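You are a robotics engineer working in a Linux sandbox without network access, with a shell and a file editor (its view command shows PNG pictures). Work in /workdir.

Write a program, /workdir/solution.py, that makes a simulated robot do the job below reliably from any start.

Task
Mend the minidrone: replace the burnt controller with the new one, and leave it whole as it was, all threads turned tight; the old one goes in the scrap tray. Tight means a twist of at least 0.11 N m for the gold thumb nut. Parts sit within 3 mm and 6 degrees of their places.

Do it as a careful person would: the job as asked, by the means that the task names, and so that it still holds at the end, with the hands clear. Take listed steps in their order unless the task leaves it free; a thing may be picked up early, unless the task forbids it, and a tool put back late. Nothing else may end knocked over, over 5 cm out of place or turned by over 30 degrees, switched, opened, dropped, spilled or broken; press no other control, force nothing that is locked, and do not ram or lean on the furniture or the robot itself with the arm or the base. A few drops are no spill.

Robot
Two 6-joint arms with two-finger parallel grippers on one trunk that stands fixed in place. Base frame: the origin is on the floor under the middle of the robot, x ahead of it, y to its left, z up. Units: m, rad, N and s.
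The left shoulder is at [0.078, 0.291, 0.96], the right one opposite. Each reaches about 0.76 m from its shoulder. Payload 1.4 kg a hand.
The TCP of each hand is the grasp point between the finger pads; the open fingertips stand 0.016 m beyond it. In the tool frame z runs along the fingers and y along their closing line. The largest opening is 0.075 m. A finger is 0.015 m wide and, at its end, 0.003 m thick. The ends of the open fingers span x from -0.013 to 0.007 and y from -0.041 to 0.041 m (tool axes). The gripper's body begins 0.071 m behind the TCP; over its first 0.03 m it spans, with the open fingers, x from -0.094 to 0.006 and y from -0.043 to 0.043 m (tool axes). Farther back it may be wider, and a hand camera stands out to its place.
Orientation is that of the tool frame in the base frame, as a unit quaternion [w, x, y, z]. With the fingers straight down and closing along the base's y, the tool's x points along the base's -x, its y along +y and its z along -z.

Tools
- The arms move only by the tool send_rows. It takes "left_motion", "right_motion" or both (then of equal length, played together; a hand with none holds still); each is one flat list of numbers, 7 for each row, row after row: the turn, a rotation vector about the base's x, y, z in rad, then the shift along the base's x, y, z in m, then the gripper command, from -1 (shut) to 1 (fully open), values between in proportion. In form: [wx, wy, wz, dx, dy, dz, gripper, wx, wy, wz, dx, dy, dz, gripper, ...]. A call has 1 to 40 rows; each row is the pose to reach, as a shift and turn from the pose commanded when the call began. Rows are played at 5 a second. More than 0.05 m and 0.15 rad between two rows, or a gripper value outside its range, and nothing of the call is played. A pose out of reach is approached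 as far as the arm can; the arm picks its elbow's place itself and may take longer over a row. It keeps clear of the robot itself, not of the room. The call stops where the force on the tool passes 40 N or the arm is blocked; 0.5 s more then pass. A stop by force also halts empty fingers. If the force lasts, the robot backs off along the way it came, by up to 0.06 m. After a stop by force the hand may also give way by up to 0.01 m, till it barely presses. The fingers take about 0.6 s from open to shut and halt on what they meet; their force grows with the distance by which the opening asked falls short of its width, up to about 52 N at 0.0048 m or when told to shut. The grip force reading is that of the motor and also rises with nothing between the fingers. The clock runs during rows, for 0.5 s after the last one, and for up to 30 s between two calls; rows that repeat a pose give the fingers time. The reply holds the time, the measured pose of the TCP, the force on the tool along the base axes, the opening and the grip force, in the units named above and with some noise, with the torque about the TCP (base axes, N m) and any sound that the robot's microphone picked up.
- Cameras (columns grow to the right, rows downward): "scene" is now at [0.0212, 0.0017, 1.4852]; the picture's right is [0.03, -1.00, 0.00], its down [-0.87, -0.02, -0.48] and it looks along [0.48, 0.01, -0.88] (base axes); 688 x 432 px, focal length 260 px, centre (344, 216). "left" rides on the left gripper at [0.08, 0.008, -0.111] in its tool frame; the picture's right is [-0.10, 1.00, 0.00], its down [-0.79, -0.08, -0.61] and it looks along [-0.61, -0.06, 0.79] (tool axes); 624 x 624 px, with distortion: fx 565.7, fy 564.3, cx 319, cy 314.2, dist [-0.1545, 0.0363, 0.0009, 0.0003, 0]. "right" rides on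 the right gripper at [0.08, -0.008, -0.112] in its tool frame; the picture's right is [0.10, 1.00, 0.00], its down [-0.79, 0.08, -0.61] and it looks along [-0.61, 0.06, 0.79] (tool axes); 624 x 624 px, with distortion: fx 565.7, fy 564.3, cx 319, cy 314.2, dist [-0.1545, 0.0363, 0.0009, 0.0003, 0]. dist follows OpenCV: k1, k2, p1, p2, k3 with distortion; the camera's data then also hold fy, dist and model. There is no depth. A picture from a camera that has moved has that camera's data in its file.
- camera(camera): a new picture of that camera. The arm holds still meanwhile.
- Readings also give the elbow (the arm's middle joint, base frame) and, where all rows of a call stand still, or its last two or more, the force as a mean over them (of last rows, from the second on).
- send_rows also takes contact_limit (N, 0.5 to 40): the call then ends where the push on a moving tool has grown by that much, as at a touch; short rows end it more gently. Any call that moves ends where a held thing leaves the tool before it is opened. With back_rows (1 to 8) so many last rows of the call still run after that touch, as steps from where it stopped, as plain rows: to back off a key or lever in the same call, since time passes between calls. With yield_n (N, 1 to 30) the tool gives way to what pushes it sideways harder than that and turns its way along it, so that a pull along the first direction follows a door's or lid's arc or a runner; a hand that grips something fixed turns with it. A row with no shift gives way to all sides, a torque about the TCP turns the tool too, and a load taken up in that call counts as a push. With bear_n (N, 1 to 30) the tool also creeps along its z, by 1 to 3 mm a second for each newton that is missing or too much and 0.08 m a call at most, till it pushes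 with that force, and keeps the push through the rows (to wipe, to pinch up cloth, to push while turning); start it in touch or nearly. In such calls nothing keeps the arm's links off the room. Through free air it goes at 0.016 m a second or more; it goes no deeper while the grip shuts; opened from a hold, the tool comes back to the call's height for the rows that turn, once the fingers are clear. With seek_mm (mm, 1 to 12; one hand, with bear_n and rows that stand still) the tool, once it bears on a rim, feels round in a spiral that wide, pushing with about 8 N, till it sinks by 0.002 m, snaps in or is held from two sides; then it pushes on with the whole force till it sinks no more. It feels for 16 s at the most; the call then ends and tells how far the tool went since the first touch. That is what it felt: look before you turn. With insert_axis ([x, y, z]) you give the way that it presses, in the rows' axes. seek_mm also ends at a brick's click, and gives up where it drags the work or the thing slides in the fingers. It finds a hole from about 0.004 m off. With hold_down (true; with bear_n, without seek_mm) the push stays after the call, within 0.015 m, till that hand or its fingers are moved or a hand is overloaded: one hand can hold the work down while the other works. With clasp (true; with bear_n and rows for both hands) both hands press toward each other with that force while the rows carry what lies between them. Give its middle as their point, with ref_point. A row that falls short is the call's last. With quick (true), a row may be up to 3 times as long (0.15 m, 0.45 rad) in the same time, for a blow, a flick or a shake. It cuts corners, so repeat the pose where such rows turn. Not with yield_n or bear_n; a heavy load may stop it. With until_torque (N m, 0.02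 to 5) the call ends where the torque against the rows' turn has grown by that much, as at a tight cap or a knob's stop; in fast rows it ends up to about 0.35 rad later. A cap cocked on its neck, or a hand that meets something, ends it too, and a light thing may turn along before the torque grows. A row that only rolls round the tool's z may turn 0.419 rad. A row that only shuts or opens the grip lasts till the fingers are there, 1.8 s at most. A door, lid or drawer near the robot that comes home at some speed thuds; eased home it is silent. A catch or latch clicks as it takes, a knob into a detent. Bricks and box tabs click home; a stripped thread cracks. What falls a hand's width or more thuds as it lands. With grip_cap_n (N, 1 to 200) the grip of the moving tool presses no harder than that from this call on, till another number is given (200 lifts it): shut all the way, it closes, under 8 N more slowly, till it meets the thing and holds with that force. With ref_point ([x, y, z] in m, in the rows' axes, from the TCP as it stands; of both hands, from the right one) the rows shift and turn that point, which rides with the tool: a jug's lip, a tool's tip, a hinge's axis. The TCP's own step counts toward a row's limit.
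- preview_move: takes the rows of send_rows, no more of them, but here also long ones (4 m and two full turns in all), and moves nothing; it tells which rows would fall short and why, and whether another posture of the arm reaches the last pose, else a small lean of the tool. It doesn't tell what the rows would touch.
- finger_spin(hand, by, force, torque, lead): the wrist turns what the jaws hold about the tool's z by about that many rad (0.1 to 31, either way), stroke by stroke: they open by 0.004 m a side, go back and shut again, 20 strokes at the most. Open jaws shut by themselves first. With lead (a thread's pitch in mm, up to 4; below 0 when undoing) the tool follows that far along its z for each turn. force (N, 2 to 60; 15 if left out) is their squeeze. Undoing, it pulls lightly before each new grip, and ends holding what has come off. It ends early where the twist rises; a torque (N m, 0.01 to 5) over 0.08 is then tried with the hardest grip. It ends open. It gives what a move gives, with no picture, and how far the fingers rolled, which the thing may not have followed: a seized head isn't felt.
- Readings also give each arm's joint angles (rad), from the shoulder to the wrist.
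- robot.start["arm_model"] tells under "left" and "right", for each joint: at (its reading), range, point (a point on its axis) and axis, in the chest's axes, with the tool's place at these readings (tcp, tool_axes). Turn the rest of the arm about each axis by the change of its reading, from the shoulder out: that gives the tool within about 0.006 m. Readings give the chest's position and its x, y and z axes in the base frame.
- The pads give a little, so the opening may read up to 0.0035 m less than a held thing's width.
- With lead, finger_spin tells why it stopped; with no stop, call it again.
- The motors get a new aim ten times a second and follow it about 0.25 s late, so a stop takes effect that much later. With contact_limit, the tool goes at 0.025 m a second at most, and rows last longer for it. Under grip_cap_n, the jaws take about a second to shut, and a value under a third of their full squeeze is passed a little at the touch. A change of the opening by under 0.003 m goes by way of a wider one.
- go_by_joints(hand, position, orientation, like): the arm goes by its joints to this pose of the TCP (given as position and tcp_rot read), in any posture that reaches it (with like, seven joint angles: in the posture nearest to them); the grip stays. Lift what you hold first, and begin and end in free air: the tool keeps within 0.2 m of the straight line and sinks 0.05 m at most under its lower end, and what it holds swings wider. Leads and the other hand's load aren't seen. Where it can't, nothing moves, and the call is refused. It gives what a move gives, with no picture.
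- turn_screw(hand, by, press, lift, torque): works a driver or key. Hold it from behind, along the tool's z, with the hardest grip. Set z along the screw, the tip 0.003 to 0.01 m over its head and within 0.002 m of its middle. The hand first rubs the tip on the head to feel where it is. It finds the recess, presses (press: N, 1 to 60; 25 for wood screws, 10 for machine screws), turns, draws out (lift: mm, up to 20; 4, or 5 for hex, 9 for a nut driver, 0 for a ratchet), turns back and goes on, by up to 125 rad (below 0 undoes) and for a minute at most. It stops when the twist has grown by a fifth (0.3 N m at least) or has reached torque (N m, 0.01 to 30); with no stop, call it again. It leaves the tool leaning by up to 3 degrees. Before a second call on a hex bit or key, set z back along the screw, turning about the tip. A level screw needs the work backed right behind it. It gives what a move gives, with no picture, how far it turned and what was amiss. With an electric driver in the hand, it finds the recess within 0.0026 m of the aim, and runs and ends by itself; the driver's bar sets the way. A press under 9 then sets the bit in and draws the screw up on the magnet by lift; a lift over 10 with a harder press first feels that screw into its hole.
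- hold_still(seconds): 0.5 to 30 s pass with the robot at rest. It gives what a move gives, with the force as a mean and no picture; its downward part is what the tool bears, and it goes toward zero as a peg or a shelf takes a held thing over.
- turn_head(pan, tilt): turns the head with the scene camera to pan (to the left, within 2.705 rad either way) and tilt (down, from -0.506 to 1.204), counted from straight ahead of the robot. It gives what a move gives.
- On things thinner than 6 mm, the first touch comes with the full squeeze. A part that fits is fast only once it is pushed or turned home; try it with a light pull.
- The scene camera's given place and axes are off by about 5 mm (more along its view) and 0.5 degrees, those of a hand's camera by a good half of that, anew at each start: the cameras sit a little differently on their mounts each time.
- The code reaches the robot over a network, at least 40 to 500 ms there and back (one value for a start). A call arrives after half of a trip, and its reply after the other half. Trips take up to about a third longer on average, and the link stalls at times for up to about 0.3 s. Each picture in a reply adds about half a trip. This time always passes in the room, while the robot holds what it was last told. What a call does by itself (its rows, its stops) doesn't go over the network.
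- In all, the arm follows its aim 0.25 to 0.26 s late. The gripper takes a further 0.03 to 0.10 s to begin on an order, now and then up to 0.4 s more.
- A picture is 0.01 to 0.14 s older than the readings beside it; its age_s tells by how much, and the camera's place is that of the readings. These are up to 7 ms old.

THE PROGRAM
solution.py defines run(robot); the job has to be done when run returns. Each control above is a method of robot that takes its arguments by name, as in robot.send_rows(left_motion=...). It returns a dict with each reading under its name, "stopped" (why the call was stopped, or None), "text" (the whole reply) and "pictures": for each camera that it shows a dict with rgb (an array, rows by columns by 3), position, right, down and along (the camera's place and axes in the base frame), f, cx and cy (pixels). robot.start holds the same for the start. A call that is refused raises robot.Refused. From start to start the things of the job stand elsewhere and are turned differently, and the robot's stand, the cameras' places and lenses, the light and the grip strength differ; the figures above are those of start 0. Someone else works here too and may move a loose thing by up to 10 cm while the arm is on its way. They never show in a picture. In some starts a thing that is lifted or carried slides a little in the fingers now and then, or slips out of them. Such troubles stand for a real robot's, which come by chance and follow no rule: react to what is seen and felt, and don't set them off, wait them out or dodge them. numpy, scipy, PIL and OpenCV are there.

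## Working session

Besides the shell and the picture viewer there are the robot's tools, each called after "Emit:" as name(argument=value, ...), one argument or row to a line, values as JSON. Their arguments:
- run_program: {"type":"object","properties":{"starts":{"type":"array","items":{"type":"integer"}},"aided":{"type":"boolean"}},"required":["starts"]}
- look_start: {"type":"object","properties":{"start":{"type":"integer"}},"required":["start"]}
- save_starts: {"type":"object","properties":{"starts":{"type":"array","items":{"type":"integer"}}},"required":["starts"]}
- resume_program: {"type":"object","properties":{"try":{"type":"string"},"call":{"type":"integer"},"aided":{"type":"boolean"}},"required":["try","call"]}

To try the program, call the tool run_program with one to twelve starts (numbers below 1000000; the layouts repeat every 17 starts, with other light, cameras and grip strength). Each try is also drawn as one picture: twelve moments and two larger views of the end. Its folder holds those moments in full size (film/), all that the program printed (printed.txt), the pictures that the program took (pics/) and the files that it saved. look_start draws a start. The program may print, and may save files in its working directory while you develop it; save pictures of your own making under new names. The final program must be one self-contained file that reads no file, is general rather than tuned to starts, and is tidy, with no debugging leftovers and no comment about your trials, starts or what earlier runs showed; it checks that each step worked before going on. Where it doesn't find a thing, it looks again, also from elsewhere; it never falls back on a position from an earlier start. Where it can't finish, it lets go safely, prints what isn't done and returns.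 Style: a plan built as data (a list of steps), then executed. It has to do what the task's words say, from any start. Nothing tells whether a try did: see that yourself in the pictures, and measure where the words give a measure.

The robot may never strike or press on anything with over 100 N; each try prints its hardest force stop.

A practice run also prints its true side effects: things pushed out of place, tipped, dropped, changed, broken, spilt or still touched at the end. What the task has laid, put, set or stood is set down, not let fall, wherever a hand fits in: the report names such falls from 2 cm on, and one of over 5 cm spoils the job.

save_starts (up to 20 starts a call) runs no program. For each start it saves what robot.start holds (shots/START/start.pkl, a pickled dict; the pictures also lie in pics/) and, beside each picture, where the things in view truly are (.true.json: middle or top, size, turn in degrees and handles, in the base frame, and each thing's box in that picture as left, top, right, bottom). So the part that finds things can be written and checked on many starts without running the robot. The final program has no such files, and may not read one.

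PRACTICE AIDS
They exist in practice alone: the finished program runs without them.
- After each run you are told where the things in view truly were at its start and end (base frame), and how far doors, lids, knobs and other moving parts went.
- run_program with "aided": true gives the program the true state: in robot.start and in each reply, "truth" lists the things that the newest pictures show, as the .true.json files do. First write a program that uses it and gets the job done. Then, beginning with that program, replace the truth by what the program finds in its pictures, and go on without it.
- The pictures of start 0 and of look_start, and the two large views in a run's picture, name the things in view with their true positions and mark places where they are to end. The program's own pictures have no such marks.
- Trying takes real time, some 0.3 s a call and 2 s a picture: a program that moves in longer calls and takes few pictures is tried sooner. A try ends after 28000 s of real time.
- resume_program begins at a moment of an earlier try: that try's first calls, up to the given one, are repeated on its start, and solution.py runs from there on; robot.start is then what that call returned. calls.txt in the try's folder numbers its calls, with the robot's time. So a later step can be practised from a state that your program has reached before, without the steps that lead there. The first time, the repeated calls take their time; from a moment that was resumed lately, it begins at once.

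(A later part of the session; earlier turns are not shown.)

```bash
cd /workdir && sed -n 296,502p src/f_job.py
```

```text
                        cost = tilt + strain + 2 * abs(T[2, 1]) + 100 * max(0, .01 - room) + .25 * failures
                        found.append((cost, arm, G))
        return [entry[1:] for entry in sorted(found, key=lambda entry: entry[0])]

    def route(self, part, P, goals, *means):
        """An arm, a grasp and a goal such that the part gets there from P in one go."""
        for arm, G in self.grasps(part, P, *means):
            for goal in goals:
                if self.works(arm, goal @ G):
                    return arm, G, goal
        return None

    def detour(self, part, goals, *means):
        """The route to a place on the bench from which the part gets to one of the goals in one go, or else in two."""
        loose = part.base is not self.frame
        begins = self.grasps(part, part.pose) or self.grasps(part, part.pose, None, FAR_TILTS, loose)
        places = self.bare_places(part) if begins else []
        for _ in range(2):
            ends = {(arm, G.tobytes()): (arm, G) for goal in goals[:8] for arm, G in self.grasps(part, goal, *means)}
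            goals, means = [], ()
            for place in places:
                if any(self.works(arm, place @ G) for arm, G in ends.values()):
                    goals.append(place)
                    for arm, G in begins:
                        if self.works(arm, place @ G):
                            return arm, G, place
        return None

    def stroke(self, nut):
        """The arm, its tilt, and the least and greatest yaw of the longest turn that it can give a nut on its stud."""
        P, best = level(self.frame.pose @ nut.seat, BENCH + nut.seat[2, 3]), (0,)
        for arm in self.arms:
            turns = arm.chain.bearing(P) - yaw_of(P) + np.arange(-18, 19) * .1
            for tilt in (.26, .34, .42, .5):
                good = turns[[self.works(arm, P @ grasp(NUT, yaw, tilt)) for yaw in turns]]
                for run in np.split(good, np.nonzero(np.diff(good) > .15)[0] + 1) if len(good) else []:
                    worth = np.ptp(run) - 2 * tilt - arm.distance(P[:3, 3]) + 2
                    best = max(best, (worth, arm, tilt, run[0], run[-1]), key=lambda entry: entry[0])
        if not best[0]:
            self.out_of_reach('no arm can turn the %s' % nut.name)
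        trace('stroke', best[1].side, np.round(best[2:], 2))
        return best[1:]

    # ---- handling

    def go(self, arm, T, opening=None):
        for other in self.arms:
            if other is not arm:
                other.rest()
        arm.travel(T, opening)

    def servo(self, arm, root, goal, tolerance, opening=None, tries=5):
        """Comes to rest at goal(), which is measured anew with each look. A hand that has come down low and near
        enough stays there, for what it holds may have caught on."""
        for _ in range(tries):
            arm.settle(goal(), opening)
            self.look(arm, root)
            miss = difference(arm.pose, goal())
            trace('servo', mm(miss))
            if np.linalg.norm(miss * [1, 1, .2, .02, .02, .03]) < (.0025 if miss[2] < -.003 else tolerance):
                return

    def straddle(self, arm, part, G):
        """Brings the open fingers to both sides of a part, to the grasp G."""
        root, start = part.root, yaw_of(part.pose)

        def goal():
            P = part.pose
            return P @ spin(0 if part.kind.period else start - yaw_of(P)) @ G

        self.meet(arm)
        clear = max(piece.top for piece in part.kind.model) - part.kind.low + (.003 if root is self.jig else .007)
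        slack = .0011 + part.kind.low / 4
        self.go(arm, up(goal(), clear + .03), WIDE)
        self.look(arm, root, 60)
        for _ in range(4):
            self.servo(arm, root, lambda: up(goal(), clear), .0018, gape(part.kind))
            self.check_place(part)
            arm.lower(goal(), .8 * slack)
            self.look(arm, root)
            miss = difference(arm.pose, goal())
            trace('straddle', mm(miss))
            if np.linalg.norm(miss[:2]) < (.0025 if root is self.jig else .004) and abs(miss[2]) < slack:
                return
            arm.move(up(arm.pose, clear))
        raise Trouble('the fingers do not get round the %s' % part.name)

    def close(self, arm, part):
        """Shuts the fingers on a part, which centres it between them."""
        arm.relax(0., grip_cap_n=NUT_FORCE if part.kind is NUT else GRIP_FORCE)
        trace('gap', arm.gap)
        if not self.grips(arm, part):
            raise Trouble('the fingers have not got the %s' % part.name)
        local = inv(arm.pose) @ part.pose
        local[1, 3] = -local[1, 1] * part.kind.bulge / 2
        if part.kind is NUT:
            local = local @ spin(heading_of(inv(local)) - np.pi / 2)
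        part.base, part.local, part.play = arm, local, UPRIGHT if part.kind is NUT else HELD
        part.taken_at = arm.pose

    def pick(self, arm, part, G):
        root = part.root
        part.failed_grasps.append((arm.side, G))
        self.straddle(arm, part, G)
        self.close(arm, part)
        part.failed_grasps.clear()
        arm.move(up(arm.pose, part.kind.rise + .008 if root is self.jig else .015))
        if root is self.jig:
            self.look(arm, root)

    def fetch(self, part, goals, *means):
        """Takes a part so that the hand can bring it to one of goals(), by way of the bench if need be."""
        for _ in range(4):
            if isinstance(part.base, Arm):
                for goal in goals():
                    if self.works(part.base, goal @ inv(part.local)):
                        return goal
                self.put_aside(part)
            if part.base is None:
                self.find(part)
            choices = goals()
            way = self.route(part, part.pose, choices, *means) or self.detour(part, choices, *means)
            if not way:
                self.out_of_reach('no arm can move the %s' % part.name)
            arm, G, goal = way
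            trace('route', part.name, arm.side, mm((inv(self.jig.pose) @ goal)[:3, 3], 0), round(yaw_of(goal), 2), round(heading_of(part.pose @ G), 2))
            self.pick(arm, part, G)
            if any(goal is choice for choice in choices):
                return goal
            self.set_down(part, goal)
        raise Trouble('the %s does not get into a hand' % part.name)

    def put_aside(self, part):
        for place in self.bare_places(part):
            if self.works(part.base, place @ inv(part.local)):
                return self.set_down(part, place)
        self.out_of_reach('there is no room for the %s' % part.name)

    def put_back(self, part):
        self.go(part.base, up(part.taken_at, .04))
        self.press(part.base, part.taken_at, .02, .012)
        self.let_go(part, None, LOOSE)

    def press(self, arm, goal, deepest, highest=np.inf):
        """Lowers the hand step by step toward goal and beyond. Tells whether something has come to bear it. Above
        `highest` it takes a firmer push to be sure, since joints that stick feel much the same."""
        heights = [arm.pose[2, 3] - goal[2, 3]]
        for aim in np.arange(heights[0] - .005, -deepest, -.005):
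            arm.move(up(goal, aim))
            heights.append(arm.pose[2, 3] - goal[2, 3])
            trace('press', mm(aim), mm(heights[-1]))
            halted = len(heights) > 2 and heights[-3] - heights[-1] < .004
            if halted and (heights[-1] < highest or heights[-1] - aim > .022):
                return arm.relax()
        arm.relax()

    def let_go(self, part, base, play):
        arm = part.base
        arm.relax(gape(part.kind))
        part.heading = heading_of(arm.pose)
        part.hand_to(base, play)
        arm.move(up(arm.pose, .03), .008)
        return arm

    def set_down(self, part, place):
        arm, goal = part.base, place @ inv(part.local)
        trace('set down', part.name, mm((inv(self.jig.pose) @ place)[:2, 3], 0), round(yaw_of(place), 2), 'room', mm(self.clearance(part)(apply(place, footprint(part.kind))), 0))
        self.go(arm, up(goal, .045))
        self.check_course(arm)
        arm.move(up(goal, .02), .008)
        if not self.press(arm, goal, .035, .008) or arm.pose[2, 3] > goal[2, 3] + .012:
            self.bench.doubted.append(place)
            arm.move(up(goal, .045), .008)
            self.check_hold(arm, self.picture(arm), doubt=True)
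            raise Trouble('the %s does not come to lie on the bench' % part.name)
        arm.anchor(up(arm.pose, goal[2, 3] - arm.pose[2, 3]))
        self.let_go(part, None, STANDING if part.kind is NUT else LYING)
        part.local, part.berth = level(part.local, BENCH), None
        self.look(arm, part, 60)

    def rise(self, part):
        return (inv(self.frame.pose @ part.seat) @ part.pose)[2, 3]

    # ---- turning nuts

    def axis(self, nut):
        """The upright pose at a nut, turned as the frame is."""
        return shift(*nut.pose[:3, 3]) @ spin(yaw_of(self.frame.pose))

    def sweep(self, arm, P, G, start, end):
        """Commands that turn the hand from P @ spin(start) @ G to P @ spin(end) @ G."""
        count = int(abs(end - start) / .38) + 3
        speeds = np.minimum(1, .4 * np.minimum(np.arange(count) + 1, count - np.arange(count)))
        path = [arm.aim]
        for yaw in start + (end - start) * np.cumsum(speeds) / speeds.sum():
            path.append(arm.angles(P @ spin(yaw) @ G, path[-1]))
        return arm.ahead(path[1:])

    def wind(self, arm, nut, G, start, end):
        """One stroke: shuts the fingers, turns, opens them and turns back."""
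        P, here = self.axis(nut), arm.command
        arm.bias += .5 * (arm.aim - arm.q)
        there, back = self.sweep(arm, P, G, start, end), self.sweep(arm, P, G, end, start)
        arm.play([here] + there + [there[-1]] * 2 + back, [0.] * (len(there) + 2) + [gape(NUT)] * (len(back) + 1),
                 quick=True, grip_cap_n=NUT_FORCE)
        self.look(arm, self.jig)
        trace('wind', mm(self.rise(nut), 2), mm(difference(arm.pose, nut.pose @ spin(start) @ G)[:3]))
```

```bash
cd /workdir && cat src/z_dev.py tmp/st.py tmp/lib.py tmp/ed.py tmp/resume.py; cat src/c_models.py
```

```text
# ------------------------------------------------------------- dev harness
import pickle, traceback, time, base64, zlib
np.set_printoptions(precision=4, suppress=True, linewidth=200)
LOG = []; SPY = None; RESUME = None; TEXT = []
def note(kind, **kw):
    LOG.append(dict(kind=kind, **kw))
def lean_of(T): return np.arccos(np.clip(T[2, 2], -1, 1))
def mm(x, d=1): return np.round(np.asarray(x) * 1000, d)
def trace(*a):
    TEXT.append('%5.1f n=%d ' % (SPY.t, SPY.n) + ' '.join(str(round(float(x), 3)) if isinstance(x, (float, np.floating)) else str(x) for x in a))
class Stop(BaseException): pass
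def trace_stop(job):
    note('step', n=SPY.n, state=snapshot(job)); raise Stop()
def trace_play(a): note('play', n=SPY.n, side=a.side, aim=a.aim.copy(), q=a.q.copy(), command=a.command.copy(), bias=a.bias.copy())
def trace_truth(job, *names):
    if SPY.truth: trace('   truth', [(t['name'][:6], mm(np.array(t['centre']) - SPY.origin, 0).tolist(), t['yaw'], t['tilt']) for t in SPY.truth if 'centre' in t and any(n in t['name'] for n in names)])
def trace_before(arm): SPY.before = arm.pose
def trace_look(job, arm, things, fit):
    before = SPY.before
    eye = things[0].pose @ inv(fit.seen)
    trace('   look', things[0].name, ' '.join('%s:%d/%d' % (t.name[:3], t.met, t.shown) for t in things), 'jump', mm(difference(eye @ inv(arm.mount), before)[:3]))
    note('look', n=SPY.n, side=arm.side, eye=eye, mount=arm.mount, gap=arm.gap, tag=job.step, q=arm.q, offsets=arm.offsets, poses={t.name: t.pose for t in things}, counts={t.name: (t.met, t.shown) for t in things}, state=snapshot(job), seen=fit.seen)
class Spy:
    def __init__(s, robot):
        s.r = robot; s.start = robot.start; s.Refused = robot.Refused; s.n = 0; s.truth = robot.start.get('truth'); s.t = 0
    @property
    def origin(s):
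        c = [t for t in s.start['truth'] if t['name'] == 'minidrone frame'] or [t for t in s.truth if t['name'] == 'minidrone frame']
        return np.r_[c[0]['centre'][:2], BENCH] if c else np.zeros(3)
    def __getattr__(s, name):
        f = getattr(s.r, name)
        def call(**kw):
            s.n += 1
            o = f(**kw)
            if o.get('truth'): s.truth = o['truth']
            s.t = o.get('time_s', s.t)
            small = {k: v for k, v in o.items() if k != 'pictures'}
            small['pictures'] = {c: {k: v for k, v in p.items() if k != 'rgb'} for c, p in (o.get('pictures') or {}).items()}
            note('call', n=s.n, name=name, kw=kw, o=small)
            if o.get('stopped'): trace('STOPPED', o['stopped'])
            for line in o.get('text', '').split('\n'):
                if 'sound' in line or 'heard' in line: trace('SOUND', line)
            return o
        return call
PLAYS = 'GAUGED UPRIGHT STANDING FIXED SEATED THREADED LYING HELD LOOSE GRIPPED'.split()
def snapshot(job):
    nm = lambda b: None if b is None else b.side if isinstance(b, Arm) else b.name
    plain = lambda o, skip: {k: v for k, v in o.__dict__.items() if k not in skip}
    return pickle.loads(pickle.dumps(dict(index=job.index,
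        arms={a.side: dict(plain(a, ('robot', 'chain', 'finger_views')), finger_views=[None] * len(a.finger_views)) for a in job.arms},
        things=[dict(plain(t, ('kind',)), stroke=t.stroke and (t.stroke[0].side, *t.stroke[1:]), base=nm(t.base), play=([p for p in PLAYS if globals().get(p) is t.play] or [t.play])[0]) for t in job.things])))
def restore(job, S, bench):
    by = dict(job.named); by.update({a.side: a for a in job.arms}); by[None] = None
    for h, d in S['arms'].items():
        by[h].__dict__.update(d); by[h].finger_views = [None] * 4 if d['finger_views'] else []
    for d in S['things']:
        t = by[d['name']]; t.__dict__.update(d); t.base = by[d['base']]; t.stroke = d['stroke'] and (by[d['stroke'][0]], *d['stroke'][1:]); t.play = globals()[d['play']] if isinstance(d['play'], str) else d['play']
    job.bench = BenchMap.__new__(BenchMap); job.bench.doubted = []; job.bench.__dict__.update(bench)
def run(robot):
    global SPY
    SPY = spy = Spy(robot); job = None
    try:
        first = 0
        if RESUME:
            st, S, bench, spy.n = pickle.loads(zlib.decompress(base64.b64decode(RESUME)))
            for p in st['pictures'].values(): p['rgb'] = np.zeros((8, 8, 3))
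            spy.start = st
        job = Job(spy)
        if RESUME:
            restore(job, S, bench); first = job.index = S['index']
        (globals().get('experiment') or dev_plan)(job, first)
    except Stop:
        pass
    except Exception:
        trace("FAIL", " < ".join("%s:%d" % (f.name, f.lineno) for f in traceback.extract_tb(__import__("sys").exc_info()[2])[:1:-1]), traceback.format_exc().strip().split("\n")[-1])
    finally:
        st = {k: v for k, v in spy.start.items() if k != 'pictures'}
        st['pictures'] = {c: {k: v for k, v in p.items() if k != 'rgb'} for c, p in (spy.start.get('pictures') or {}).items()}
        st['bench'] = job and job.bench and job.bench.__dict__
        pickle.dump((st, LOG), open('log.pkl', 'wb')); open('trace.txt', 'w').write('\n'.join(TEXT) + '\n')
def trace_step(job, *step):
    job.step = step; job.index = PLAN.index(step)
    trace('=====', *step); note('step', n=SPY.n, state=snapshot(job))
TROUBLES = [0]; MOST_TROUBLES = 6
def trace_trouble(job, trouble):
    trace('TROUBLE', trouble, " < ".join("%s:%d" % (f.name, f.lineno) for f in traceback.extract_tb(trouble.__traceback__)[:0:-1])); trace_truth(job, *[n.split()[-1] for n in job.step[1:]])
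    note('step', n=SPY.n, state=snapshot(job)); TROUBLES[0] += 1
    if TROUBLES[0] > MOST_TROUBLES: raise Stop()
def dev_plan(job, first):
    undone = job.carry_out(PLAN[first:])
    if undone: job.give_up()
    trace('UNDONE' if undone else 'MENDED', undone[:1]); print(TEXT[-1])
"""load a logged state: job=state(RUN,n)"""
import sys,pickle,glob,subprocess,time
subprocess.run(['/workdir/build.sh'])
exec(open('/workdir/solution.py').read());exec(open('/workdir/tmp/rl.py').read())
class Fake:
    class Refused(Exception): pass
    def __init__(s,st): s.start=st
def state(run,n):
    global SPY
    d,st,L=rl(run);e=[e for e in L if e.get('n')==n and 'state' in e][-1];bench=st.pop('bench')
    for p in st['pictures'].values(): p['rgb']=np.zeros((8,8,3))
    SPY=Spy(Fake(st));job=Job(SPY);restore(job,e['state'],bench);return job
def chart(job,marks,fn='/workdir/tmp/a.png'):
    b=job.bench;im=np.dstack([b.bare*110]*3).astype(np.uint8)
    for t in job.things:
        if t.berth is not None: im[b.covered(t.kind,t.berth,0)]=(60,60,160)
        if t.base is None: im[b.covered(t.kind,t.pose,0)]=(200,60,60)
    for col,Ps in marks:
        for P in Ps:
            i,j=np.round((P[:2,3]-b.origin[:2,3])@b.origin[:2,:2]/b.CELL).astype(int)+len(im)//2;im[i,j]=np.maximum(im[i,j],col)
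    if b.origin[0,0]>0: im=im[::-1,::-1]
    im=cv2.resize(im,None,fx=4,fy=4,interpolation=cv2.INTER_NEAREST)
    if fn: cv2.imwrite(fn,im[...,::-1])
    return im
import pickle,json,glob,sys
for f in ('a_geometry','b_vision','c_models','d_arm','e_bench'): exec(open(f'/workdir/src/{f}.py').read())
np.set_printoptions(precision=3,suppress=True,linewidth=200)
exec(open('/workdir/tmp/rl.py').read())
def shot(s):
    st=pickle.load(open(f'/workdir/shots/{s}/start.pkl','rb'));T={}
    for f in glob.glob(f'/workdir/shots/{s}/pics/*.true.json'):
        for t in json.load(open(f))['things']: T[t['name']]=t
    return st,T
def overlay(view,models,poses,screens,scale=1,text=''):
    im=cv2.resize(view.rgb.astype(np.uint8),None,fx=scale,fy=scale,interpolation=cv2.INTER_CUBIC)
    for C,(p,t,c) in zip(poses,visible_edges(view,models,poses,screens)):
        if not len(p): continue
        uv,n=view.normals(C,p,t);off,tr=view.edges(uv,n,c,3)
        for a,o,w in zip(uv,off,tr):
            cv2.circle(im,tuple(np.round((a+.5)*scale-.5).astype(int)),1,(0,255,255) if abs(o)<1 and w>.3 else (255,0,0) if w>.3 else (0,0,255),-1)
    cv2.putText(im,text,(4,14),0,.5,(255,255,0));return im
def sheet(ims,cols=3,fn='/workdir/tmp/a.png'):
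    ims=list(ims)
    while len(ims)%cols: ims.append(0*ims[0])
    cv2.imwrite(fn,np.vstack([np.hstack(ims[i:i+cols]) for i in range(0,len(ims),cols)])[...,::-1])
from PIL import Image
def looks(run):
    d,st,L=rl(run);out={};files={c:sorted(glob.glob(d+f'/pics/*_{c}.png'),key=lambda f:int(f.split('/')[-1].split('_')[0])) for c in('left','right','scene')};cnt={c:max(0,len(files[c])-sum(c in e['o']['pictures'] for e in L if e['kind']=='call')) for c in files}
    for e in L:
        if e['kind']=='call':
            for c,p in e['o']['pictures'].items():
                out[e['n']]=dict(n=e['n'],file=files[c][cnt[c]] if cnt[c]<len(files[c]) else None,meta=p,truth=e['o'].get('truth'));cnt[c]+=1
        elif e['kind']=='look': out[e['n']].update(e)
    return out
def pic(o): return dict(o['meta'],rgb=np.array(Image.open(o['file']).convert('RGB')))
def crop(o,box=(0,0,624,624),scale=1,gain=1):
    l,t,r,b=box;im=pic(o)['rgb'][t:b,l:r];im=np.clip(im*float(gain),0,255).astype(np.uint8);im=cv2.resize(im,None,fx=scale,fy=scale,interpolation=cv2.INTER_CUBIC)
    cv2.putText(im,'%s %s'%(o.get('n'),o.get('tag')),(4,14),0,.5,(255,255,0));return im
def MODELS(): return {'jig':JIG.model,'frame':FRAME.model,'scrap tray':TRAY.model,'new controller':CONTROLLER.model,'burnt controller':CONTROLLER.model,'flight board':BOARD.model,'canopy':CANOPY.model,'first nut':NUT.model,'second nut':NUT.model}
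def over(o,scale=1):
    if 'poses' not in o: return crop(o)
    M=MODELS();v=View(pic(o));C=inv(o['eye']);names=[n for n in o['poses'] if n in M]
    held={t['name']:t['local'] for t in o['state']['things'] if t['base']==o['side']}
    return overlay(v,[M[n] for n in names],[inv(o['mount'])@held[n] if n in held else C@o['poses'][n] for n in names],[p@o['mount'] for p in hand_bodies(o['gap'])],scale,'%s %s'%(o['n'],o['tag']))

def lean_of(T): return np.arccos(np.clip(T[2, 2], -1, 1))
class Ed:
    def __init__(s,n): s.p='/workdir/src/%s.py'%n;s.s=open(s.p).read()
    def rep(s,a,b):
        assert a in s.s,'missing: '+a
        s.s=s.s.replace(a,b);return s
    def between(s,a,b,new):
        i=s.s.index(a);j=s.s.index(b,i) if b else len(s.s);s.s=s.s[:i]+new+s.s[j:];return s
    def save(s): open(s.p,'w').write(s.s)
exec(open('/workdir/tmp/rl.py').read());import base64,zlib
d,st,L=rl(sys.argv[1]);n=int(sys.argv[2])
e=[e for e in L if e.get('n')==n and 'state' in e][-1];bench=st.pop('bench')
e['state']['index']+=int(sys.argv[3]) if len(sys.argv)>3 else 0
if e['kind']=='look':
    exec(open('/workdir/tmp/lib.py').read());a=e['state']['arms'][e['side']];pass
open('/workdir/solution.py','a').write('\nRESUME = %r\n'%base64.b64encode(zlib.compress(pickle.dumps((st,e['state'],bench,n)))))


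# -------------------------------------------------------------------- models
# The drone's frame has its origin on the bench under its middle, and y toward its tail.
# Each loose part has its origin in the middle of its underside.

BENCH = 0.78
STUD_Y = 0.042
MOTORS = [(x, y) for x in (-.05805, .05805) for y in (-.05805, .05805)]
PINS = [(x, y) for x in (-.01525, .01525) for y in (-.01525, .01525)]


def mark(outline, height, tint):
    return Prism(outline, height, height, tint)


def jig_model():
    return [Prism(box(.08366, .08366), .0008, .0082, WOOD, spacing=.006),
            Prism(box(.08366, .08366), .0083, .0083, WOOD, spacing=.006)]


def frame_model():
    model = [Prism(box(.015, .0617, .005), .0227, .0265, DARK), Prism(box(.023, .0235), .0227, .0265)]
    model += [Prism(circle(.0015, pin, 6), .027, .049) for pin in PINS]
    for sy in (-1, 1):
        model += [Prism(box(.013, .0044, .002, (0, sy * STUD_Y)), .027, .0505, PINK),
                  Prism(circle(.0025, (0, sy * STUD_Y), 8), .051, .060),
                  Prism(box(.0105, .011, centre=(0, sy * .058)), .026, .046)]
    for motor in MOTORS:
        turn = rot([0, 0, np.arctan2(motor[1], motor[0])])[:2, :2]
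        model += [Prism(box(.03, .0054, centre=(.05, 0)) @ turn.T, .0227, .0265, DARK),
                  Prism(circle(.0125, motor, 12), .009, .026),
                  Prism(circle(.0102, motor, 12), .020, .038),
                  Prism(circle(.0105, motor), .03845, .04045, PINK),
                  Prism(circle(.0025, motor, 6), .040, .052)]
    return model


def nut_model():
    return [Prism(circle(.0099), .0073, .019, BRASS), mark(circle(.0099), .0191, ANY),
            mark(circle(.00277, corners=12), .0191, BORE)]


def canopy_model():
    return [Prism(box(.018, .054, .007), 0, .002, ANY, spacing=.004),
            Prism(box(.0141, .0131), .003, .0051, PINK, spacing=.0015),
            Prism(box(.008, .008), .004, .020),
            *(mark(circle(.0028, (0, y), 12), .0021, ANY) for y in (-STUD_Y, STUD_Y))]


def eyelets():
    return [mark(circle(radius, pin, 12), .009, tint)
            for pin in PINS for radius, tint in ((.00345, GOLD), (.00216, DARK))]


def board_model():
    return [Prism(box(.02, .02, .0035), 0, .0085, PURPLE), *eyelets(),
            mark([(0, -.012), (.0091, -.0008), (-.0091, -.0008)], .0086, LIGHT),
            mark(box(.00355, .006, centre=(0, .0052)), .0086, LIGHT)]


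def controller_model():
    return [Prism(box(.0215, .0215, .0038), 0, .0085, GREEN), *eyelets(),
            Prism(box(.011, .003, centre=(0, .0255)), .001, .007)]


def tray_model():
    return [Prism(box(.065, .05, .006), .001, .027, RED, solid=False, spacing=.005)]


# size: half its extent; hue, patch, height: the coloured patch that gives it away, its half width and its height;
# period: the turn after which it looks the same. A part is gripped across its x, where it has the given width, with
# the fingertips `low` above its underside; it is clear of its pins or studs once lifted by `rise`.
# A square part has a token that tells which way round it lies: a tint, points that have it and points that lack it.
# sure: the share of its outline that has to lie on edges for it to count as seen; bulge: what sticks out toward +y.
Kind = namedtuple('Kind', 'model size hue patch height period width low rise token sure bulge',
                  defaults=(0,) * 9 + (.45, 0))
ARROW = (LIGHT, [(x, -.0025, .0086) for x in (-.0055, .0055)], [(x, .0025, .0086) for x in (-.0055, .0055)])
CAPACITOR_BAND = (GOLD, [(-.0053, y, .007) for y in (.0245, .026, .0275)],
                  [(x, y, .007) for x in (-.0087, -.0019) for y in (.0245, .0275)])
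FRAME = Kind(frame_model())
JIG = Kind(jig_model(), (.084, .084), 325, .014, .060, np.pi)
TRAY = Kind(tray_model(), (.065, .05), 2, .055, .02, np.pi)
NUT = Kind(nut_model(), (.01, .01), 44, .01, .014, 0, .019, .008, .006)
CANOPY = Kind(canopy_model(), (.018, .054), 325, .014, .008, np.pi, .016, .009, .008, sure=.4)
BOARD = Kind(board_model(), (.02, .02), 275, .02, .007, np.pi / 2, .040, .0028, .0135, ARROW, sure=.3)
CONTROLLER = Kind(controller_model(), (.0215, .029), 145, .0215, .007, np.pi / 2, .043, .0023, .0225, CAPACITOR_BAND,
                  sure=.3, bulge=.007)

# The outline of a finger as its hand's camera sees it: x, y outward from the pad, z in the tool frame.
FINGER_CORNERS = np.array([[-.04515, .00197, -.028], [-.01809, .00015, .00205], [-.00526, .0001, .016],
                           [.00508, .00012, .016], [.00609, .0025, .016], [.00575, .00305, .015],
                           [.00572, .00552, .001], [.00596, .00761, -.0116], [.00615, .0193, -.04]])
FINGER_EDGES = [(0, 1, 16), (1, 2, 8), (2, 3, 4), (3, 4, 3), (5, 6, 8), (6, 7, 6), (7, 8, 12)]
CAMERA_CHIN = [(.097, y, -.098) for y in (-.03, -.01, .01, .03)]   # the lowest edge of the camera's housing
# Sections through a finger: z, least x, greatest y.
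FINGER_SECTIONS = np.array([(.016, -.0053, .003), (-.012, -.031, .0077), (-.07, -.08, .032)])


def finger_outline(gap):
    points, tangents = [], []
    for side in (1, -1):
        corners = (FINGER_CORNERS + [0, gap / 2, 0]) * [1, side, 1]
        for a, b, count in FINGER_EDGES:
            edge = corners[b] - corners[a]
            points.append(corners[a] + (np.arange(count)[:, None] + .5) / count * edge)
            tangents.append(np.tile(edge / np.linalg.norm(edge), (count, 1)))
    points = np.concatenate(points)
    return points, np.concatenate(tangents), np.tile(ANY, (len(points), 1))


def finger_points(gap):
    """Points all over the lower half of the fingers."""
    heights = np.linspace(-.04, .016, 15)
    backs, outs = (np.interp(-heights, -FINGER_SECTIONS[:, 0], FINGER_SECTIONS[:, column]) for column in (1, 2))
    return [(x, side * (gap / 2 + y), z) for z, back, out in zip(heights, backs, outs)
            for x in np.linspace(back, .006, 7) for y in (0, out) for side in (-1, 1)]


def hand_bodies(gap):
    """Fingers and palm as convex bodies in the tool frame."""
    hulls = [[[x, y, z] for x in (-.1, .012) for y in (-.1, .1) for z in (-.058, -.1)]]
    for side in (1, -1):
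        for pair in zip(FINGER_SECTIONS, FINGER_SECTIONS[1:]):
            hulls.append([[x, side * (gap / 2 + y), z]
                          for z, back, out in pair for x in (back, .006) for y in (0, out)])
    return [ConvexHull(hull).equations - [0, 0, 0, .0007] for hull in hulls]
```

```bash
cd /workdir && cat tmp/j4.py; echo ------; cat tmp/j5.py; echo ------; cat tmp/j6.py; echo -----; cat tmp/rl.py; grep -n "n=4[0-9] \|n=5[0-9] \|n=6[0-9] \|n=9[0-9] \|n=10[0-9] " tries/039_start52/trace.txt 2>/dev/null | head -80; ls
```

```text
"""readings per call: j4.py RUN lo hi"""
exec(open('/workdir/tmp/lib.py').read())
d,st,L=rl(sys.argv[1]);lo,hi=map(int,sys.argv[2:4]);p0=None
for e in L:
    if e['kind']=='call' and e['name']=='send_rows' and lo<=e['n']<=hi:
        side=[k for k in e['kw'] if 'motion' in k][0].split('_')[0];o=e['o'];p=np.array(o[side+'_position'])*1e3
        p0=p if p0 is None else p0
        print(e['n'],len(e['kw'][side+'_motion'])//7,'rows',np.round(p-p0,1),'F',o[side+'_wrist_force'],'T',o[side+'_ft_torque'],'gap',o[side+'_finger_gap'],o[side+'_grasp_force'],np.array(o[side+'_joint angles'])[JOINTS],o['stopped'] or '')
------
"""command vs reading per call (needs 'play' notes): j5.py RUN lo hi"""
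exec(open('/workdir/tmp/lib.py').read())
d,st,L=rl(sys.argv[1]);lo,hi=map(int,sys.argv[2:4]);last=None
for e in L:
    if e['kind']=='play' and lo<=e['n']<=hi:
        r=lambda x:np.round(x*1e3).astype(int);last=last or e
        print(e['n'],e['side'][0],'daim',r(e['aim']-last['aim']),'dq',r(e['q']-last['q']),'aim-q',r(e['aim']-e['q']),'cmd-q',r(e['command']-e['q']),'bias',r(e['bias']));last=e
------
exec(open('/workdir/tmp/lib.py').read())
d,st,L=rl(sys.argv[1]);ns=list(map(int,sys.argv[2:]))
for e in L:
    if e['kind']=='call' and e['n'] in ns: print(e['n'],e['o']['text'][:900],'\n')
print(np.array(st['arm_model']['left']['range']))
-----
import pickle,glob,sys
def rl(run):
    d=(glob.glob(f'/workdir/runs/{run}') or glob.glob(f'/workdir/runs/{run}*'))[0];st,L=pickle.load(open(d+'/log.pkl','rb'));return d,st,L
__pycache__
build.sh
clean.py
final.sh
old
pics
runs
shots
solution.py
src
start0
tmp
```

```bash
cd /workdir && cat src/d_arm.py
```

```text
# ---------------------------------------------------------------------- arms

JOINTS = [0, 1, 3, 4, 5, 6]                                  # the third joint of the readings never moves
FRICTION = np.array([7.5, 28, 15, 16, 16, 15]) * 1e-3        # how far each joint trails its command
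DOWNWARD = np.array([1, 1, 1, -1, 1, 1])                     # the ways the joints turn on a last approach
OFFSET_SPREAD = np.repeat([.03, .008], (6, 3))
WIDE = 0.075
TRAVEL = BENCH + .12                                         # at this height the hand clears the drone
NEAREST = 0.26                                               # nearer than this the hand meets the robot's stand


class Trouble(Exception):
    """A step did not come off."""


def hand_turn(yaw, tilt):
    """Fingers down and leaning by tilt toward yaw, with the camera behind them."""
    return pose(rot([0, 0, yaw]) @ rot([0, -tilt, 0]) @ np.diag([-1., 1, -1]))


def heading_of(T):
    return np.arctan2(-T[1, 0], -T[0, 0])


def up(T, height):
    return shift(z=height) @ T


def raised(T):
    return up(T, max(0, TRAVEL - T[2, 3]))


class Chain:
    """The kinematics of one arm."""

    def __init__(self, start, side):
        model, chest = start['arm_model'][side], np.array(start['chest position'])
        self.axes = np.array(model['axis'])[JOINTS]
        self.axes /= np.linalg.norm(self.axes, axis=1)[:, None]
        self.points = np.array(model['point'])[JOINTS] + chest
        self.rest = np.array(model['at'])[JOINTS]
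        self.range = np.array(model['range'])[JOINTS]
        self.tool = pose(rot(rotvec(np.array(model['tool_axes']).T)), model['tcp'] + chest)

    def forward(self, q):
        """The tool's pose and its Jacobian."""
        T, points, axes = np.eye(4), [], []
        for axis, point, angle in zip(self.axes, self.points, q - self.rest):
            points.append(apply(T, point))
            axes.append(T[:3, :3] @ axis)
            turn = rot(axis * angle)
            T = T @ pose(turn, point - turn @ point)
        T = T @ self.tool
        return T, np.r_[np.cross(axes, T[:3, 3] - points).T, np.transpose(axes)]

    def pose(self, q):
        return self.forward(q)[0]

    def bearing(self, T):
        return np.arctan2(T[1, 3] - self.points[0, 1], T[0, 3] - self.points[0, 0])

    def roll(self, T):
        """How far the hand is turned from the way the arm points."""
        return wrap(heading_of(T) - self.bearing(T))

    def guess(self, T):
        """Rough joint angles for T, with the elbow up."""
        sense = self.axes[0, 2]
        return np.array([sense * self.bearing(T), .6, 1.3, 1, 1.57, -sense * self.roll(T)])

    def solve(self, T, q):
        """The joint angles near q that give T, or None."""
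        q = np.array(q, float)
        for _ in range(20):
            at, J = self.forward(q)
            error = difference(T, at)
            if np.abs(error).max() < 1e-6:
                return q
            step = np.linalg.solve(J.T @ J + 1e-6 * np.eye(6), J.T @ error)
            q += step * min(1, 0.4 / np.abs(step).max())
            if q[2] < .1:
                break
        return None


class Arm:
    """One arm with its hand camera. Poses are true ones: the joint readings put right by the offsets last seen,
    which are an angle for each joint and a shift of the whole arm."""

    def __init__(self, robot, side):
        self.robot, self.side, self.chain = robot, side, Chain(robot.start, side)
        self.offsets, self.bias = np.zeros(9), np.zeros(6)
        self.take(robot.start)
        self.command, self.aim, self.opening = self.q.copy(), self.q.copy(), self.gap
        view = View(robot.start['pictures'][side])
        self.given_mount = inv(self.chain.pose(self.q)) @ view.given
        self.mount, self.finger_views, self.anchors = self.given_mount, [], []
        self.calibrate(view)
        self.home = shift(.28, np.sign(self.chain.points[0, 1]) * .4, .98) @ hand_turn(0, 0)

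    def take(self, reply):
        """Merges the rounded readings of joints and tool into joint angles."""
        q = np.array(reply[self.side + '_joint angles'])[JOINTS]
        w, *xyz = reply[self.side + '_tcp_rot']
        at, J = self.chain.forward(q)
        error = difference(pose(Rotation.from_quat([*xyz, w]).as_matrix(), reply[self.side + '_position']), at)
        weight = 1 / np.repeat([7e-5, 6e-4], 3)
        self.q = q + np.linalg.lstsq(np.r_[J * weight[:, None], np.eye(6) / 5e-4],
                                     np.r_[error * weight, np.zeros(6)], rcond=None)[0]
        self.gap = reply[self.side + '_finger_gap']
        return reply

    def pose_at(self, q):
        return shift(*self.offsets[6:]) @ self.chain.pose(q + self.offsets[:6])

    @property
    def pose(self):
        return self.pose_at(self.q)

    @property
    def eye(self):
        return self.pose @ self.mount

    def room(self, q):
        """How far these readings are from the joints' limits."""
        return np.minimum(q - self.chain.range[:, 0], self.chain.range[:, 1] - q).min()

    def readings(self, T, near):
        """The joint readings near the given ones at which the tool is at T, or None."""
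        q = self.chain.solve(shift(*-self.offsets[6:]) @ T, near + self.offsets[:6])
        return None if q is None else q - self.offsets[:6]

    def bend(self, T):
        """How far the elbow is bent at T; nought where the arm is too near its stand or its limits."""
        if T[0, 3] < NEAREST or abs(self.chain.roll(T)) > 2.1:
            return 0
        q = self.readings(T, self.chain.guess(T))
        return q[2] if q is not None and self.room(q) > (.09 if self.anchors else .18) else 0

    def distance(self, places):
        return np.linalg.norm(places[..., :2] - self.chain.points[0, :2], axis=-1)

    def angles(self, T, near):
        """The readings for T; where that is just out of reach, for T with the hand leaning outward."""
        bearing = self.chain.bearing(T)
        for lean in np.arange(0, .5, .02):
            q = self.readings(moved(T, lean * np.array([0, 0, 0, np.sin(bearing), -np.cos(bearing), 0])), near)
            if q is not None and q[2] > .3 and self.room(q) > .035:
                return q
        raise Trouble('a pose is out of reach')

    def play(self, commands, openings=None, **options):
        """Sends joint commands as rows, with the fingers' opening for each."""
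        openings = np.broadcast_to(self.opening if openings is None else openings, len(commands))
        most = (.13, .4) if options.get('quick') else (.045, .14)
        rows, last = [], self.command
        for command, opening in zip(commands, openings):
            step = difference(self.chain.pose(command), self.chain.pose(last))
            count = int(max(np.linalg.norm(step[:3]) / most[0], np.linalg.norm(step[3:]) / most[1])) + 1
            rows += [(last + (command - last) * (i + 1) / count, opening) for i in range(count)]
            last = command
        rows += rows[-1:] * 2 * ('quick' in options)
        for first in range(0, len(rows), 40):
            batch, origin = rows[first:first + 40], self.chain.pose(self.command)
            motion = []
            for command, opening in batch:
                motion += np.roll(difference(self.chain.pose(command), origin), 3).tolist()
                motion.append(float(np.clip(2 * opening / WIDE - 1, -1, 1)))
            reply = self.take(self.robot.send_rows(**{self.side + '_motion': motion}, **options))
            self.command, self.opening = batch[-1]
            trace_play(self)
            if reply['stopped']:
                self.take(self.robot.hold_still(seconds=.5))
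                self.command, self.aim = self.q.copy(), self.q.copy()
                raise Trouble('the arm stopped: %s' % reply['stopped'])
        return reply

    def ahead(self, path):
        """Commands that run ahead of a path of joint angles by what friction takes."""
        lead, last, commands = np.clip(self.command - self.bias - self.aim, -FRICTION, FRICTION), self.aim, []
        for q in path:
            lead = np.clip(lead + 8 * (q - last), -FRICTION, FRICTION)
            commands.append(q + lead + self.bias)
            last = q
        self.aim = last
        return commands

    def line(self, T, pace, start=None):
        """Joint angles along the straight way to T, slowing toward its end. What is level in the hand stays so."""
        path, chain = [self.aim if start is None else start], self.chain
        here = self.pose_at(path[0])
        turn = chain.bearing(T) + chain.roll(T) - chain.bearing(here) - chain.roll(here)
        way = difference(pose(rot([0, 0, -turn]) @ T[:3, :3], T[:3, 3]), here)
        length = max(np.linalg.norm(way[:3]), .2 * np.hypot(turn, np.linalg.norm(way[3:])))
        for part in np.linspace(0, 1, int(1.5 * length / pace) + 3)[1:] if length > 1e-4 else []:
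            part = part * part * (3 - 2 * part)
            path.append(self.angles(moved(moved(here, way * part), np.eye(6)[5] * turn * part), path[-1]))
        return path[1:] or path

    def move(self, T, pace=.004, **options):
        return self.play(self.ahead(self.line(T, pace)), **options)

    def travel(self, T, opening=None):
        """Goes to T over the top of things, taking the offsets seen nearest to there."""
        if self.anchors:
            self.offsets = min(self.anchors[::-1], key=lambda anchor: np.linalg.norm(
                difference(anchor[0], T) * np.repeat([1, .05], 3)))[1]
        path = self.line(raised(self.pose_at(self.aim)), .03)
        rising = len(path)
        for goal, pace in ((raised(T), .04), (T, .025)):
            path += self.line(goal, pace, path[-1])
        opening = self.opening if opening is None else opening
        self.play(self.ahead(path), [self.opening] * rising + [opening] * (len(path) - rising), quick=True)
        self.realign()

    def realign(self):
        """A free arm that ends far from its aim shows that the robot has changed the command by itself."""
        miss = self.aim - self.q
        if np.abs(miss).max() > .08:
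            trace('REALIGN', mm(miss, 0))
            self.command, self.aim = self.command - miss, self.q.copy()

    def rest(self):
        if np.abs(difference(self.pose, self.home)[:3]).max() > .04:
            self.travel(self.home)

    def settle(self, T, opening=None):
        """Comes to rest at T, all joints creeping up to it from the same side."""
        self.aim = self.angles(T, self.aim)
        creep = [FRICTION - short for short in np.arange(6, -1, -1) * .004]
        leads = [-FRICTION - .02] * 3 + creep + [FRICTION] * 2 + [0]
        self.play([self.aim + self.bias + DOWNWARD * lead for lead in leads], opening)
        self.realign()
        self.bias += .4 * (self.aim - self.q)

    def lower(self, T, tolerance):
        """Comes down to T in two moves, of which the second makes up for the first, and anew if it ends too far off."""
        for _ in range(4):
            self.move(up(T, .004))
            self.move(up(T, .004 + T[2, 3] - self.pose[2, 3]))
            self.relax()
            trace('lowered', mm(self.pose[2, 3] - T[2, 3]))
            if abs(self.pose[2, 3] - T[2, 3]) < tolerance:
                return
            self.move(up(T, .012))

    def relax(self, opening=None, **options):
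        """Takes the strain off the joints, so that they stay as they are, and sets the fingers."""
        self.aim = self.q.copy()
        return self.play([self.q + self.bias] * (1 if opening is None else 3), opening, **options)

    def picture(self):
        return View(self.robot.camera(camera=self.side)['pictures'][self.side])

    def screens(self):
        return [planes @ self.mount for planes in hand_bodies(self.gap)]

    def calibrate(self, view):
        """Finds where the camera sits on the hand from the outline of the open fingers."""
        def fitted(views, mount):
            x, counts = refine(views, lambda x: [inv(mount) @ twist(x)] * len(views),
                               lambda poses: [outline] * len(views), [.003] * 6, (12, 8, 6, 4, 3, 2, 2))
            return counts[:, 0].sum(), inv(twist(x)) @ mount

        def best(views, mounts):
            return max((fitted(views, mount) for mount in mounts), key=lambda fit: fit[0])[1]

        outline, steps = finger_outline(WIDE), np.arange(-2, 3) * .0035
        self.finger_views.append(view)
        guess = best([view], [self.given_mount @ shift(*offset) for offset in product(steps, steps, (-.007, 0, .007))])
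        self.mount = best(self.finger_views, [self.mount, guess])

    def anchor(self, T):
        """Takes the least offsets that put the tool where it was seen or felt to be."""
        for _ in range(5):
            J = np.c_[self.chain.forward(self.q + self.offsets[:6])[1], np.eye(6)[:, :3]]
            wanted = difference(T, self.pose) + J @ self.offsets
            self.offsets = OFFSET_SPREAD * np.linalg.lstsq(J * OFFSET_SPREAD, wanted, rcond=None)[0]
        self.anchors = [old for old in self.anchors if np.abs(difference(old[0], T)).max() > .03] + [(T, self.offsets)]
```

```bash
cd /workdir && awk '{split($2,a,"="); n=a[2]; if ($1 ~ /^n=/) {split($1,a,"="); n=a[2]}; if (n>=40 && n<=125) print}' runs/039_start52/trace.txt | cut -c1-210 | head -120
```

```text
127.5 n=40    look jig jig:60/60 fra:81/106 bur:6/12 fli:21/28 can:62/93 fir:60/70 sec:12/16 jump [ 0.1  0.1 -0.2]
127.5 n=40 wind 3.65 [-0.3  0.3 -1. ]
135.6 n=42    look jig jig:60/60 fra:83/104 bur:5/11 fli:17/24 can:67/94 fir:62/70 sec:11/13 jump [-0.2  0.2  0.2]
135.6 n=42 wind 3.98 [0.8 0.7 0.2]
143.6 n=44    look jig jig:60/60 fra:84/105 bur:6/12 fli:19/27 can:57/94 fir:61/70 sec:10/13 jump [-0.1 -0.2 -0.2]
143.6 n=44 wind 4.35 [-0.7 -0.2 -1.6]
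151.7 n=46    look jig jig:63/64 fra:81/103 bur:5/11 fli:15/23 can:63/99 fir:56/70 sec:6/12 jump [0.4 0.2 0. ]
151.7 n=46 wind 4.66 [2.7 1.1 0.2]
153.6 n=47 gap 0.018
156.1 n=48 STOPPED stopped in row 9 (right hand): the held thing left the tool; the commanded pose is now the measured one
157.4 n=49 TROUBLE the arm stopped: stopped in row 9 (right hand): the held thing left the tool; the commanded pose is now the measured one play:618 < comes_off:1415 < unscrew:1519 < take_step:1646
157.4 n=49    truth [('gold t', [-3.0, 41.0, 68.0], -90.0, 4), ('gold t', [-4.0, -43.0, 73.0], -101.0, 4)]
160.8 n=51 stroke right [ 0.26 -1.21  2.39]
166.9 n=53    look jig jig:57/66 fra:31/96 bur:1/2 fli:6/12 can:30/63 fir:36/70 sec:0/0 jump [1.6 4.7 0. ]
171.0 n=55 weak look 20 [[ 57.      62.    ]
171.0 n=55 weak look 90 [[ 57.      62.    ]
171.0 n=55 weak look 0 [[ 56.041   63.    ]
171.0 n=55 TROUBLE the jig is not where it was look:976 < servo:1245 < straddle:1265 < unscrew:1512 < take_step:1646
171.0 n=55    truth [('gold t', [-3.0, 41.0, 68.0], -90.0, 4), ('gold t', [-4.0, -43.0, 73.0], -102.0, 4)]
175.0 n=57 stroke right [ 0.26 -1.2   2.4 ]
178.0 n=59    look jig jig:64/66 fra:30/100 bur:0/1 fli:7/8 can:26/56 fir:42/70 sec:0/0 jump [ 0.8 -2.  -1.7]
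182.1 n=61 weak look 20 [[ 60.      66.    ]
182.1 n=61 weak look 90 [[ 61.      66.    ]
182.1 n=61    look jig jig:60/68 fra:25/105 bur:1/8 fli:8/15 can:27/79 fir:39/70 sec:0/0 jump [-0.3  0.1  1.4]
182.1 n=61 servo [  0.2  -2.9   2.7  -8.8   5.5 -17.4]
186.6 n=63 weak look 20 [[ 62.      64.    ]
186.6 n=63 weak look 90 [[ 60.      64.    ]
186.6 n=63    look jig jig:60/64 fra:26/111 bur:1/9 fli:5/16 can:28/85 fir:43/70 sec:0/0 jump [-0.   0.1  0.2]
186.6 n=63 servo [-1.2 -2.4  0.8 -7.1  3.  -7.1]
191.2 n=65 weak look 20 [[ 62.      66.    ]
191.2 n=65    look jig jig:62/66 fra:24/114 bur:2/9 fli:11/22 can:40/90 fir:30/70 sec:0/0 jump [-1.4  1.1 -0.1]
191.2 n=65 servo [-0.8 -0.   0.7 -5.9 -1.9  2.8]
196.2 n=68 lowered 1.3
196.2 n=69 weak look 20 [[ 55.      61.    ]
196.2 n=69 weak look 90 [[ 54.      60.    ]
196.2 n=69 weak look 0 [[ 55.      61.    ]
196.2 n=69 TROUBLE the jig is not where it was look:976 < straddle:1268 < unscrew:1512 < take_step:1646
196.2 n=69    truth [('gold t', [-3.0, 41.0, 68.0], -90.0, 4), ('gold t', [-4.0, -43.0, 73.0], -102.0, 4)]
200.8 n=71 stroke right [ 0.26 -1.2   2.4 ]
203.9 n=73    look jig jig:67/67 fra:30/105 bur:3/5 fli:11/18 can:32/68 fir:44/70 sec:0/0 jump [-0.6  0.1 -1.4]
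207.8 n=75 weak look 20 [[ 60.      66.    ]
207.8 n=75 weak look 90 [[ 60.      66.    ]
207.8 n=75 weak look 0 [[ 50.      66.    ]
207.8 n=75 TROUBLE the jig is not where it was look:976 < servo:1245 < straddle:1265 < unscrew:1512 < take_step:1646
207.8 n=75    truth [('gold t', [-3.0, 41.0, 68.0], -90.0, 4), ('gold t', [-4.0, -43.0, 73.0], -102.0, 4)]
211.9 n=77 stroke right [ 0.26 -1.2   2.4 ]
215.0 n=79    look jig jig:66/68 fra:30/104 bur:1/2 fli:7/17 can:31/63 fir:43/70 sec:0/0 jump [ 0.2  0.1 -0. ]
219.0 n=81 weak look 20 [[ 59.      66.    ]
219.0 n=81    look jig jig:60/66 fra:24/112 bur:0/8 fli:7/17 can:28/80 fir:42/70 sec:0/0 jump [ 0.6 -1.8  1.2]
219.0 n=81 servo [ 1.6 -2.7  1.4  0.5 -5.  -3.3]
223.1 n=83 weak look 20 [[ 64.      68.    ]
223.1 n=83 weak look 90 [[ 62.      68.    ]
223.1 n=83    look jig jig:58/68 fra:25/108 bur:1/10 fli:3/17 can:35/92 fir:43/70 sec:0/0 jump [-0.1  0.5 -0.1]
223.1 n=83 servo [-0.3 -0.3 -1.3 -0.6  2.6 -4.7]
228.4 n=86 lowered 0.5
228.4 n=87 weak look 20 [[ 52.      62.    ]
228.4 n=87 weak look 90 [[ 52.      64.    ]
228.4 n=87 weak look 0 [[ 51.      63.    ]
228.4 n=87 TROUBLE the jig is not where it was look:976 < straddle:1268 < unscrew:1512 < take_step:1646
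228.4 n=87    truth [('gold t', [-3.0, 41.0, 68.0], -90.0, 4), ('gold t', [-4.0, -43.0, 73.0], -102.0, 4)]
232.7 n=89 stroke right [ 0.26 -1.2   2.4 ]
235.4 n=91    look jig jig:64/68 fra:29/106 bur:4/5 fli:9/18 can:33/68 fir:41/70 sec:0/0 jump [-0.5  0.2 -1.4]
239.4 n=93 weak look 20 [[ 60.      66.    ]
239.4 n=93 weak look 90 [[ 60.      66.    ]
239.4 n=93 weak look 0 [[ 62.      66.    ]
239.4 n=93 TROUBLE the jig is not where it was look:976 < servo:1245 < straddle:1265 < unscrew:1512 < take_step:1646
239.4 n=93    truth [('gold t', [-3.0, 41.0, 68.0], -90.0, 4), ('gold t', [-4.0, -43.0, 73.0], -102.0, 4)]
243.4 n=95 stroke right [ 0.26 -1.2   2.4 ]
246.1 n=97    look jig jig:68/68 fra:30/103 bur:1/2 fli:6/16 can:27/63 fir:44/70 sec:0/0 jump [-0.1 -0.6 -0.1]
250.1 n=99 weak look 20 [[ 64.      68.    ]
250.1 n=99 weak look 90 [[ 64.      68.    ]
250.1 n=99    look jig jig:16/66 fra:88/106 bur:1/9 fli:2/16 can:67/82 fir:60/70 sec:0/0 jump [ 3.6 -3.8 -3.3]
250.1 n=99 servo [ 3.8 -3.6 -1.5 28.2 36.  14.9]
254.5 n=101    look jig jig:18/66 fra:91/106 bur:0/9 fli:10/21 can:65/87 fir:63/70 sec:0/0 jump [-0.2 -0.4  0.4]
254.5 n=101 servo [ 0.7 -0.6  2.2  7.5  2.6 -1.3]
259.0 n=104 lowered 0.6
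259.0 n=105    look jig jig:20/60 fra:84/104 bur:0/12 fli:22/30 can:61/96 fir:64/70 sec:14/16 jump [-0.1  0.4 -0.4]
259.0 n=105 straddle [-1.8  1.9  0.3  1.1  3.7  4.1]
265.1 n=108    look jig jig:18/66 fra:88/107 bur:0/10 fli:10/21 can:58/89 fir:65/70 sec:0/0 jump [-0.2  0.   0.3]
265.1 n=108 servo [-0.1 -0.4  1.5  2.7 -1.4  0.4]
269.4 n=111 lowered 0.5
269.4 n=112    look jig jig:20/60 fra:91/107 bur:0/12 fli:18/25 can:61/96 fir:64/70 sec:10/12 jump [-0.   0.5 -0.1]
269.4 n=112 straddle [-0.8  0.   0.5 -3.8  5.3  1.6]
271.5 n=113 gap 0.018
276.0 n=116    look jig jig:63/78 fra:116/155 bur:18/24 fli:38/44 can:57/104 fir:37/44 sec:69/70 jump [-9.1 -3.2  3.2]
279.1 n=119    look jig jig:69/85 fra:122/158 bur:16/24 fli:42/44 can:80/105 fir:38/44 sec:67/70 jump [-0.4  0.1 -0.6]
279.1 n=119 pulled 7.8 lift 2.8 gain 2.4
281.7 n=121    look jig jig:61/81 fra:128/171 bur:15/24 fli:40/43 can:73/110 fir:37/44 sec:69/70 jump [-0.3 -0.5  1.4]
281.7 n=121 ===== set_aside first nut
281.7 n=121 set down first nut [120. -56.] 0.79 room 20.0
286.2 n=123    look jig jig:90/104 fra:93/132 bur:4/4 fli:0/0 can:12/17 fir:30/44 sec:0/0 jump [-1.7  2.8  3.7]
290.6 n=125 press 13.5 13.7
```

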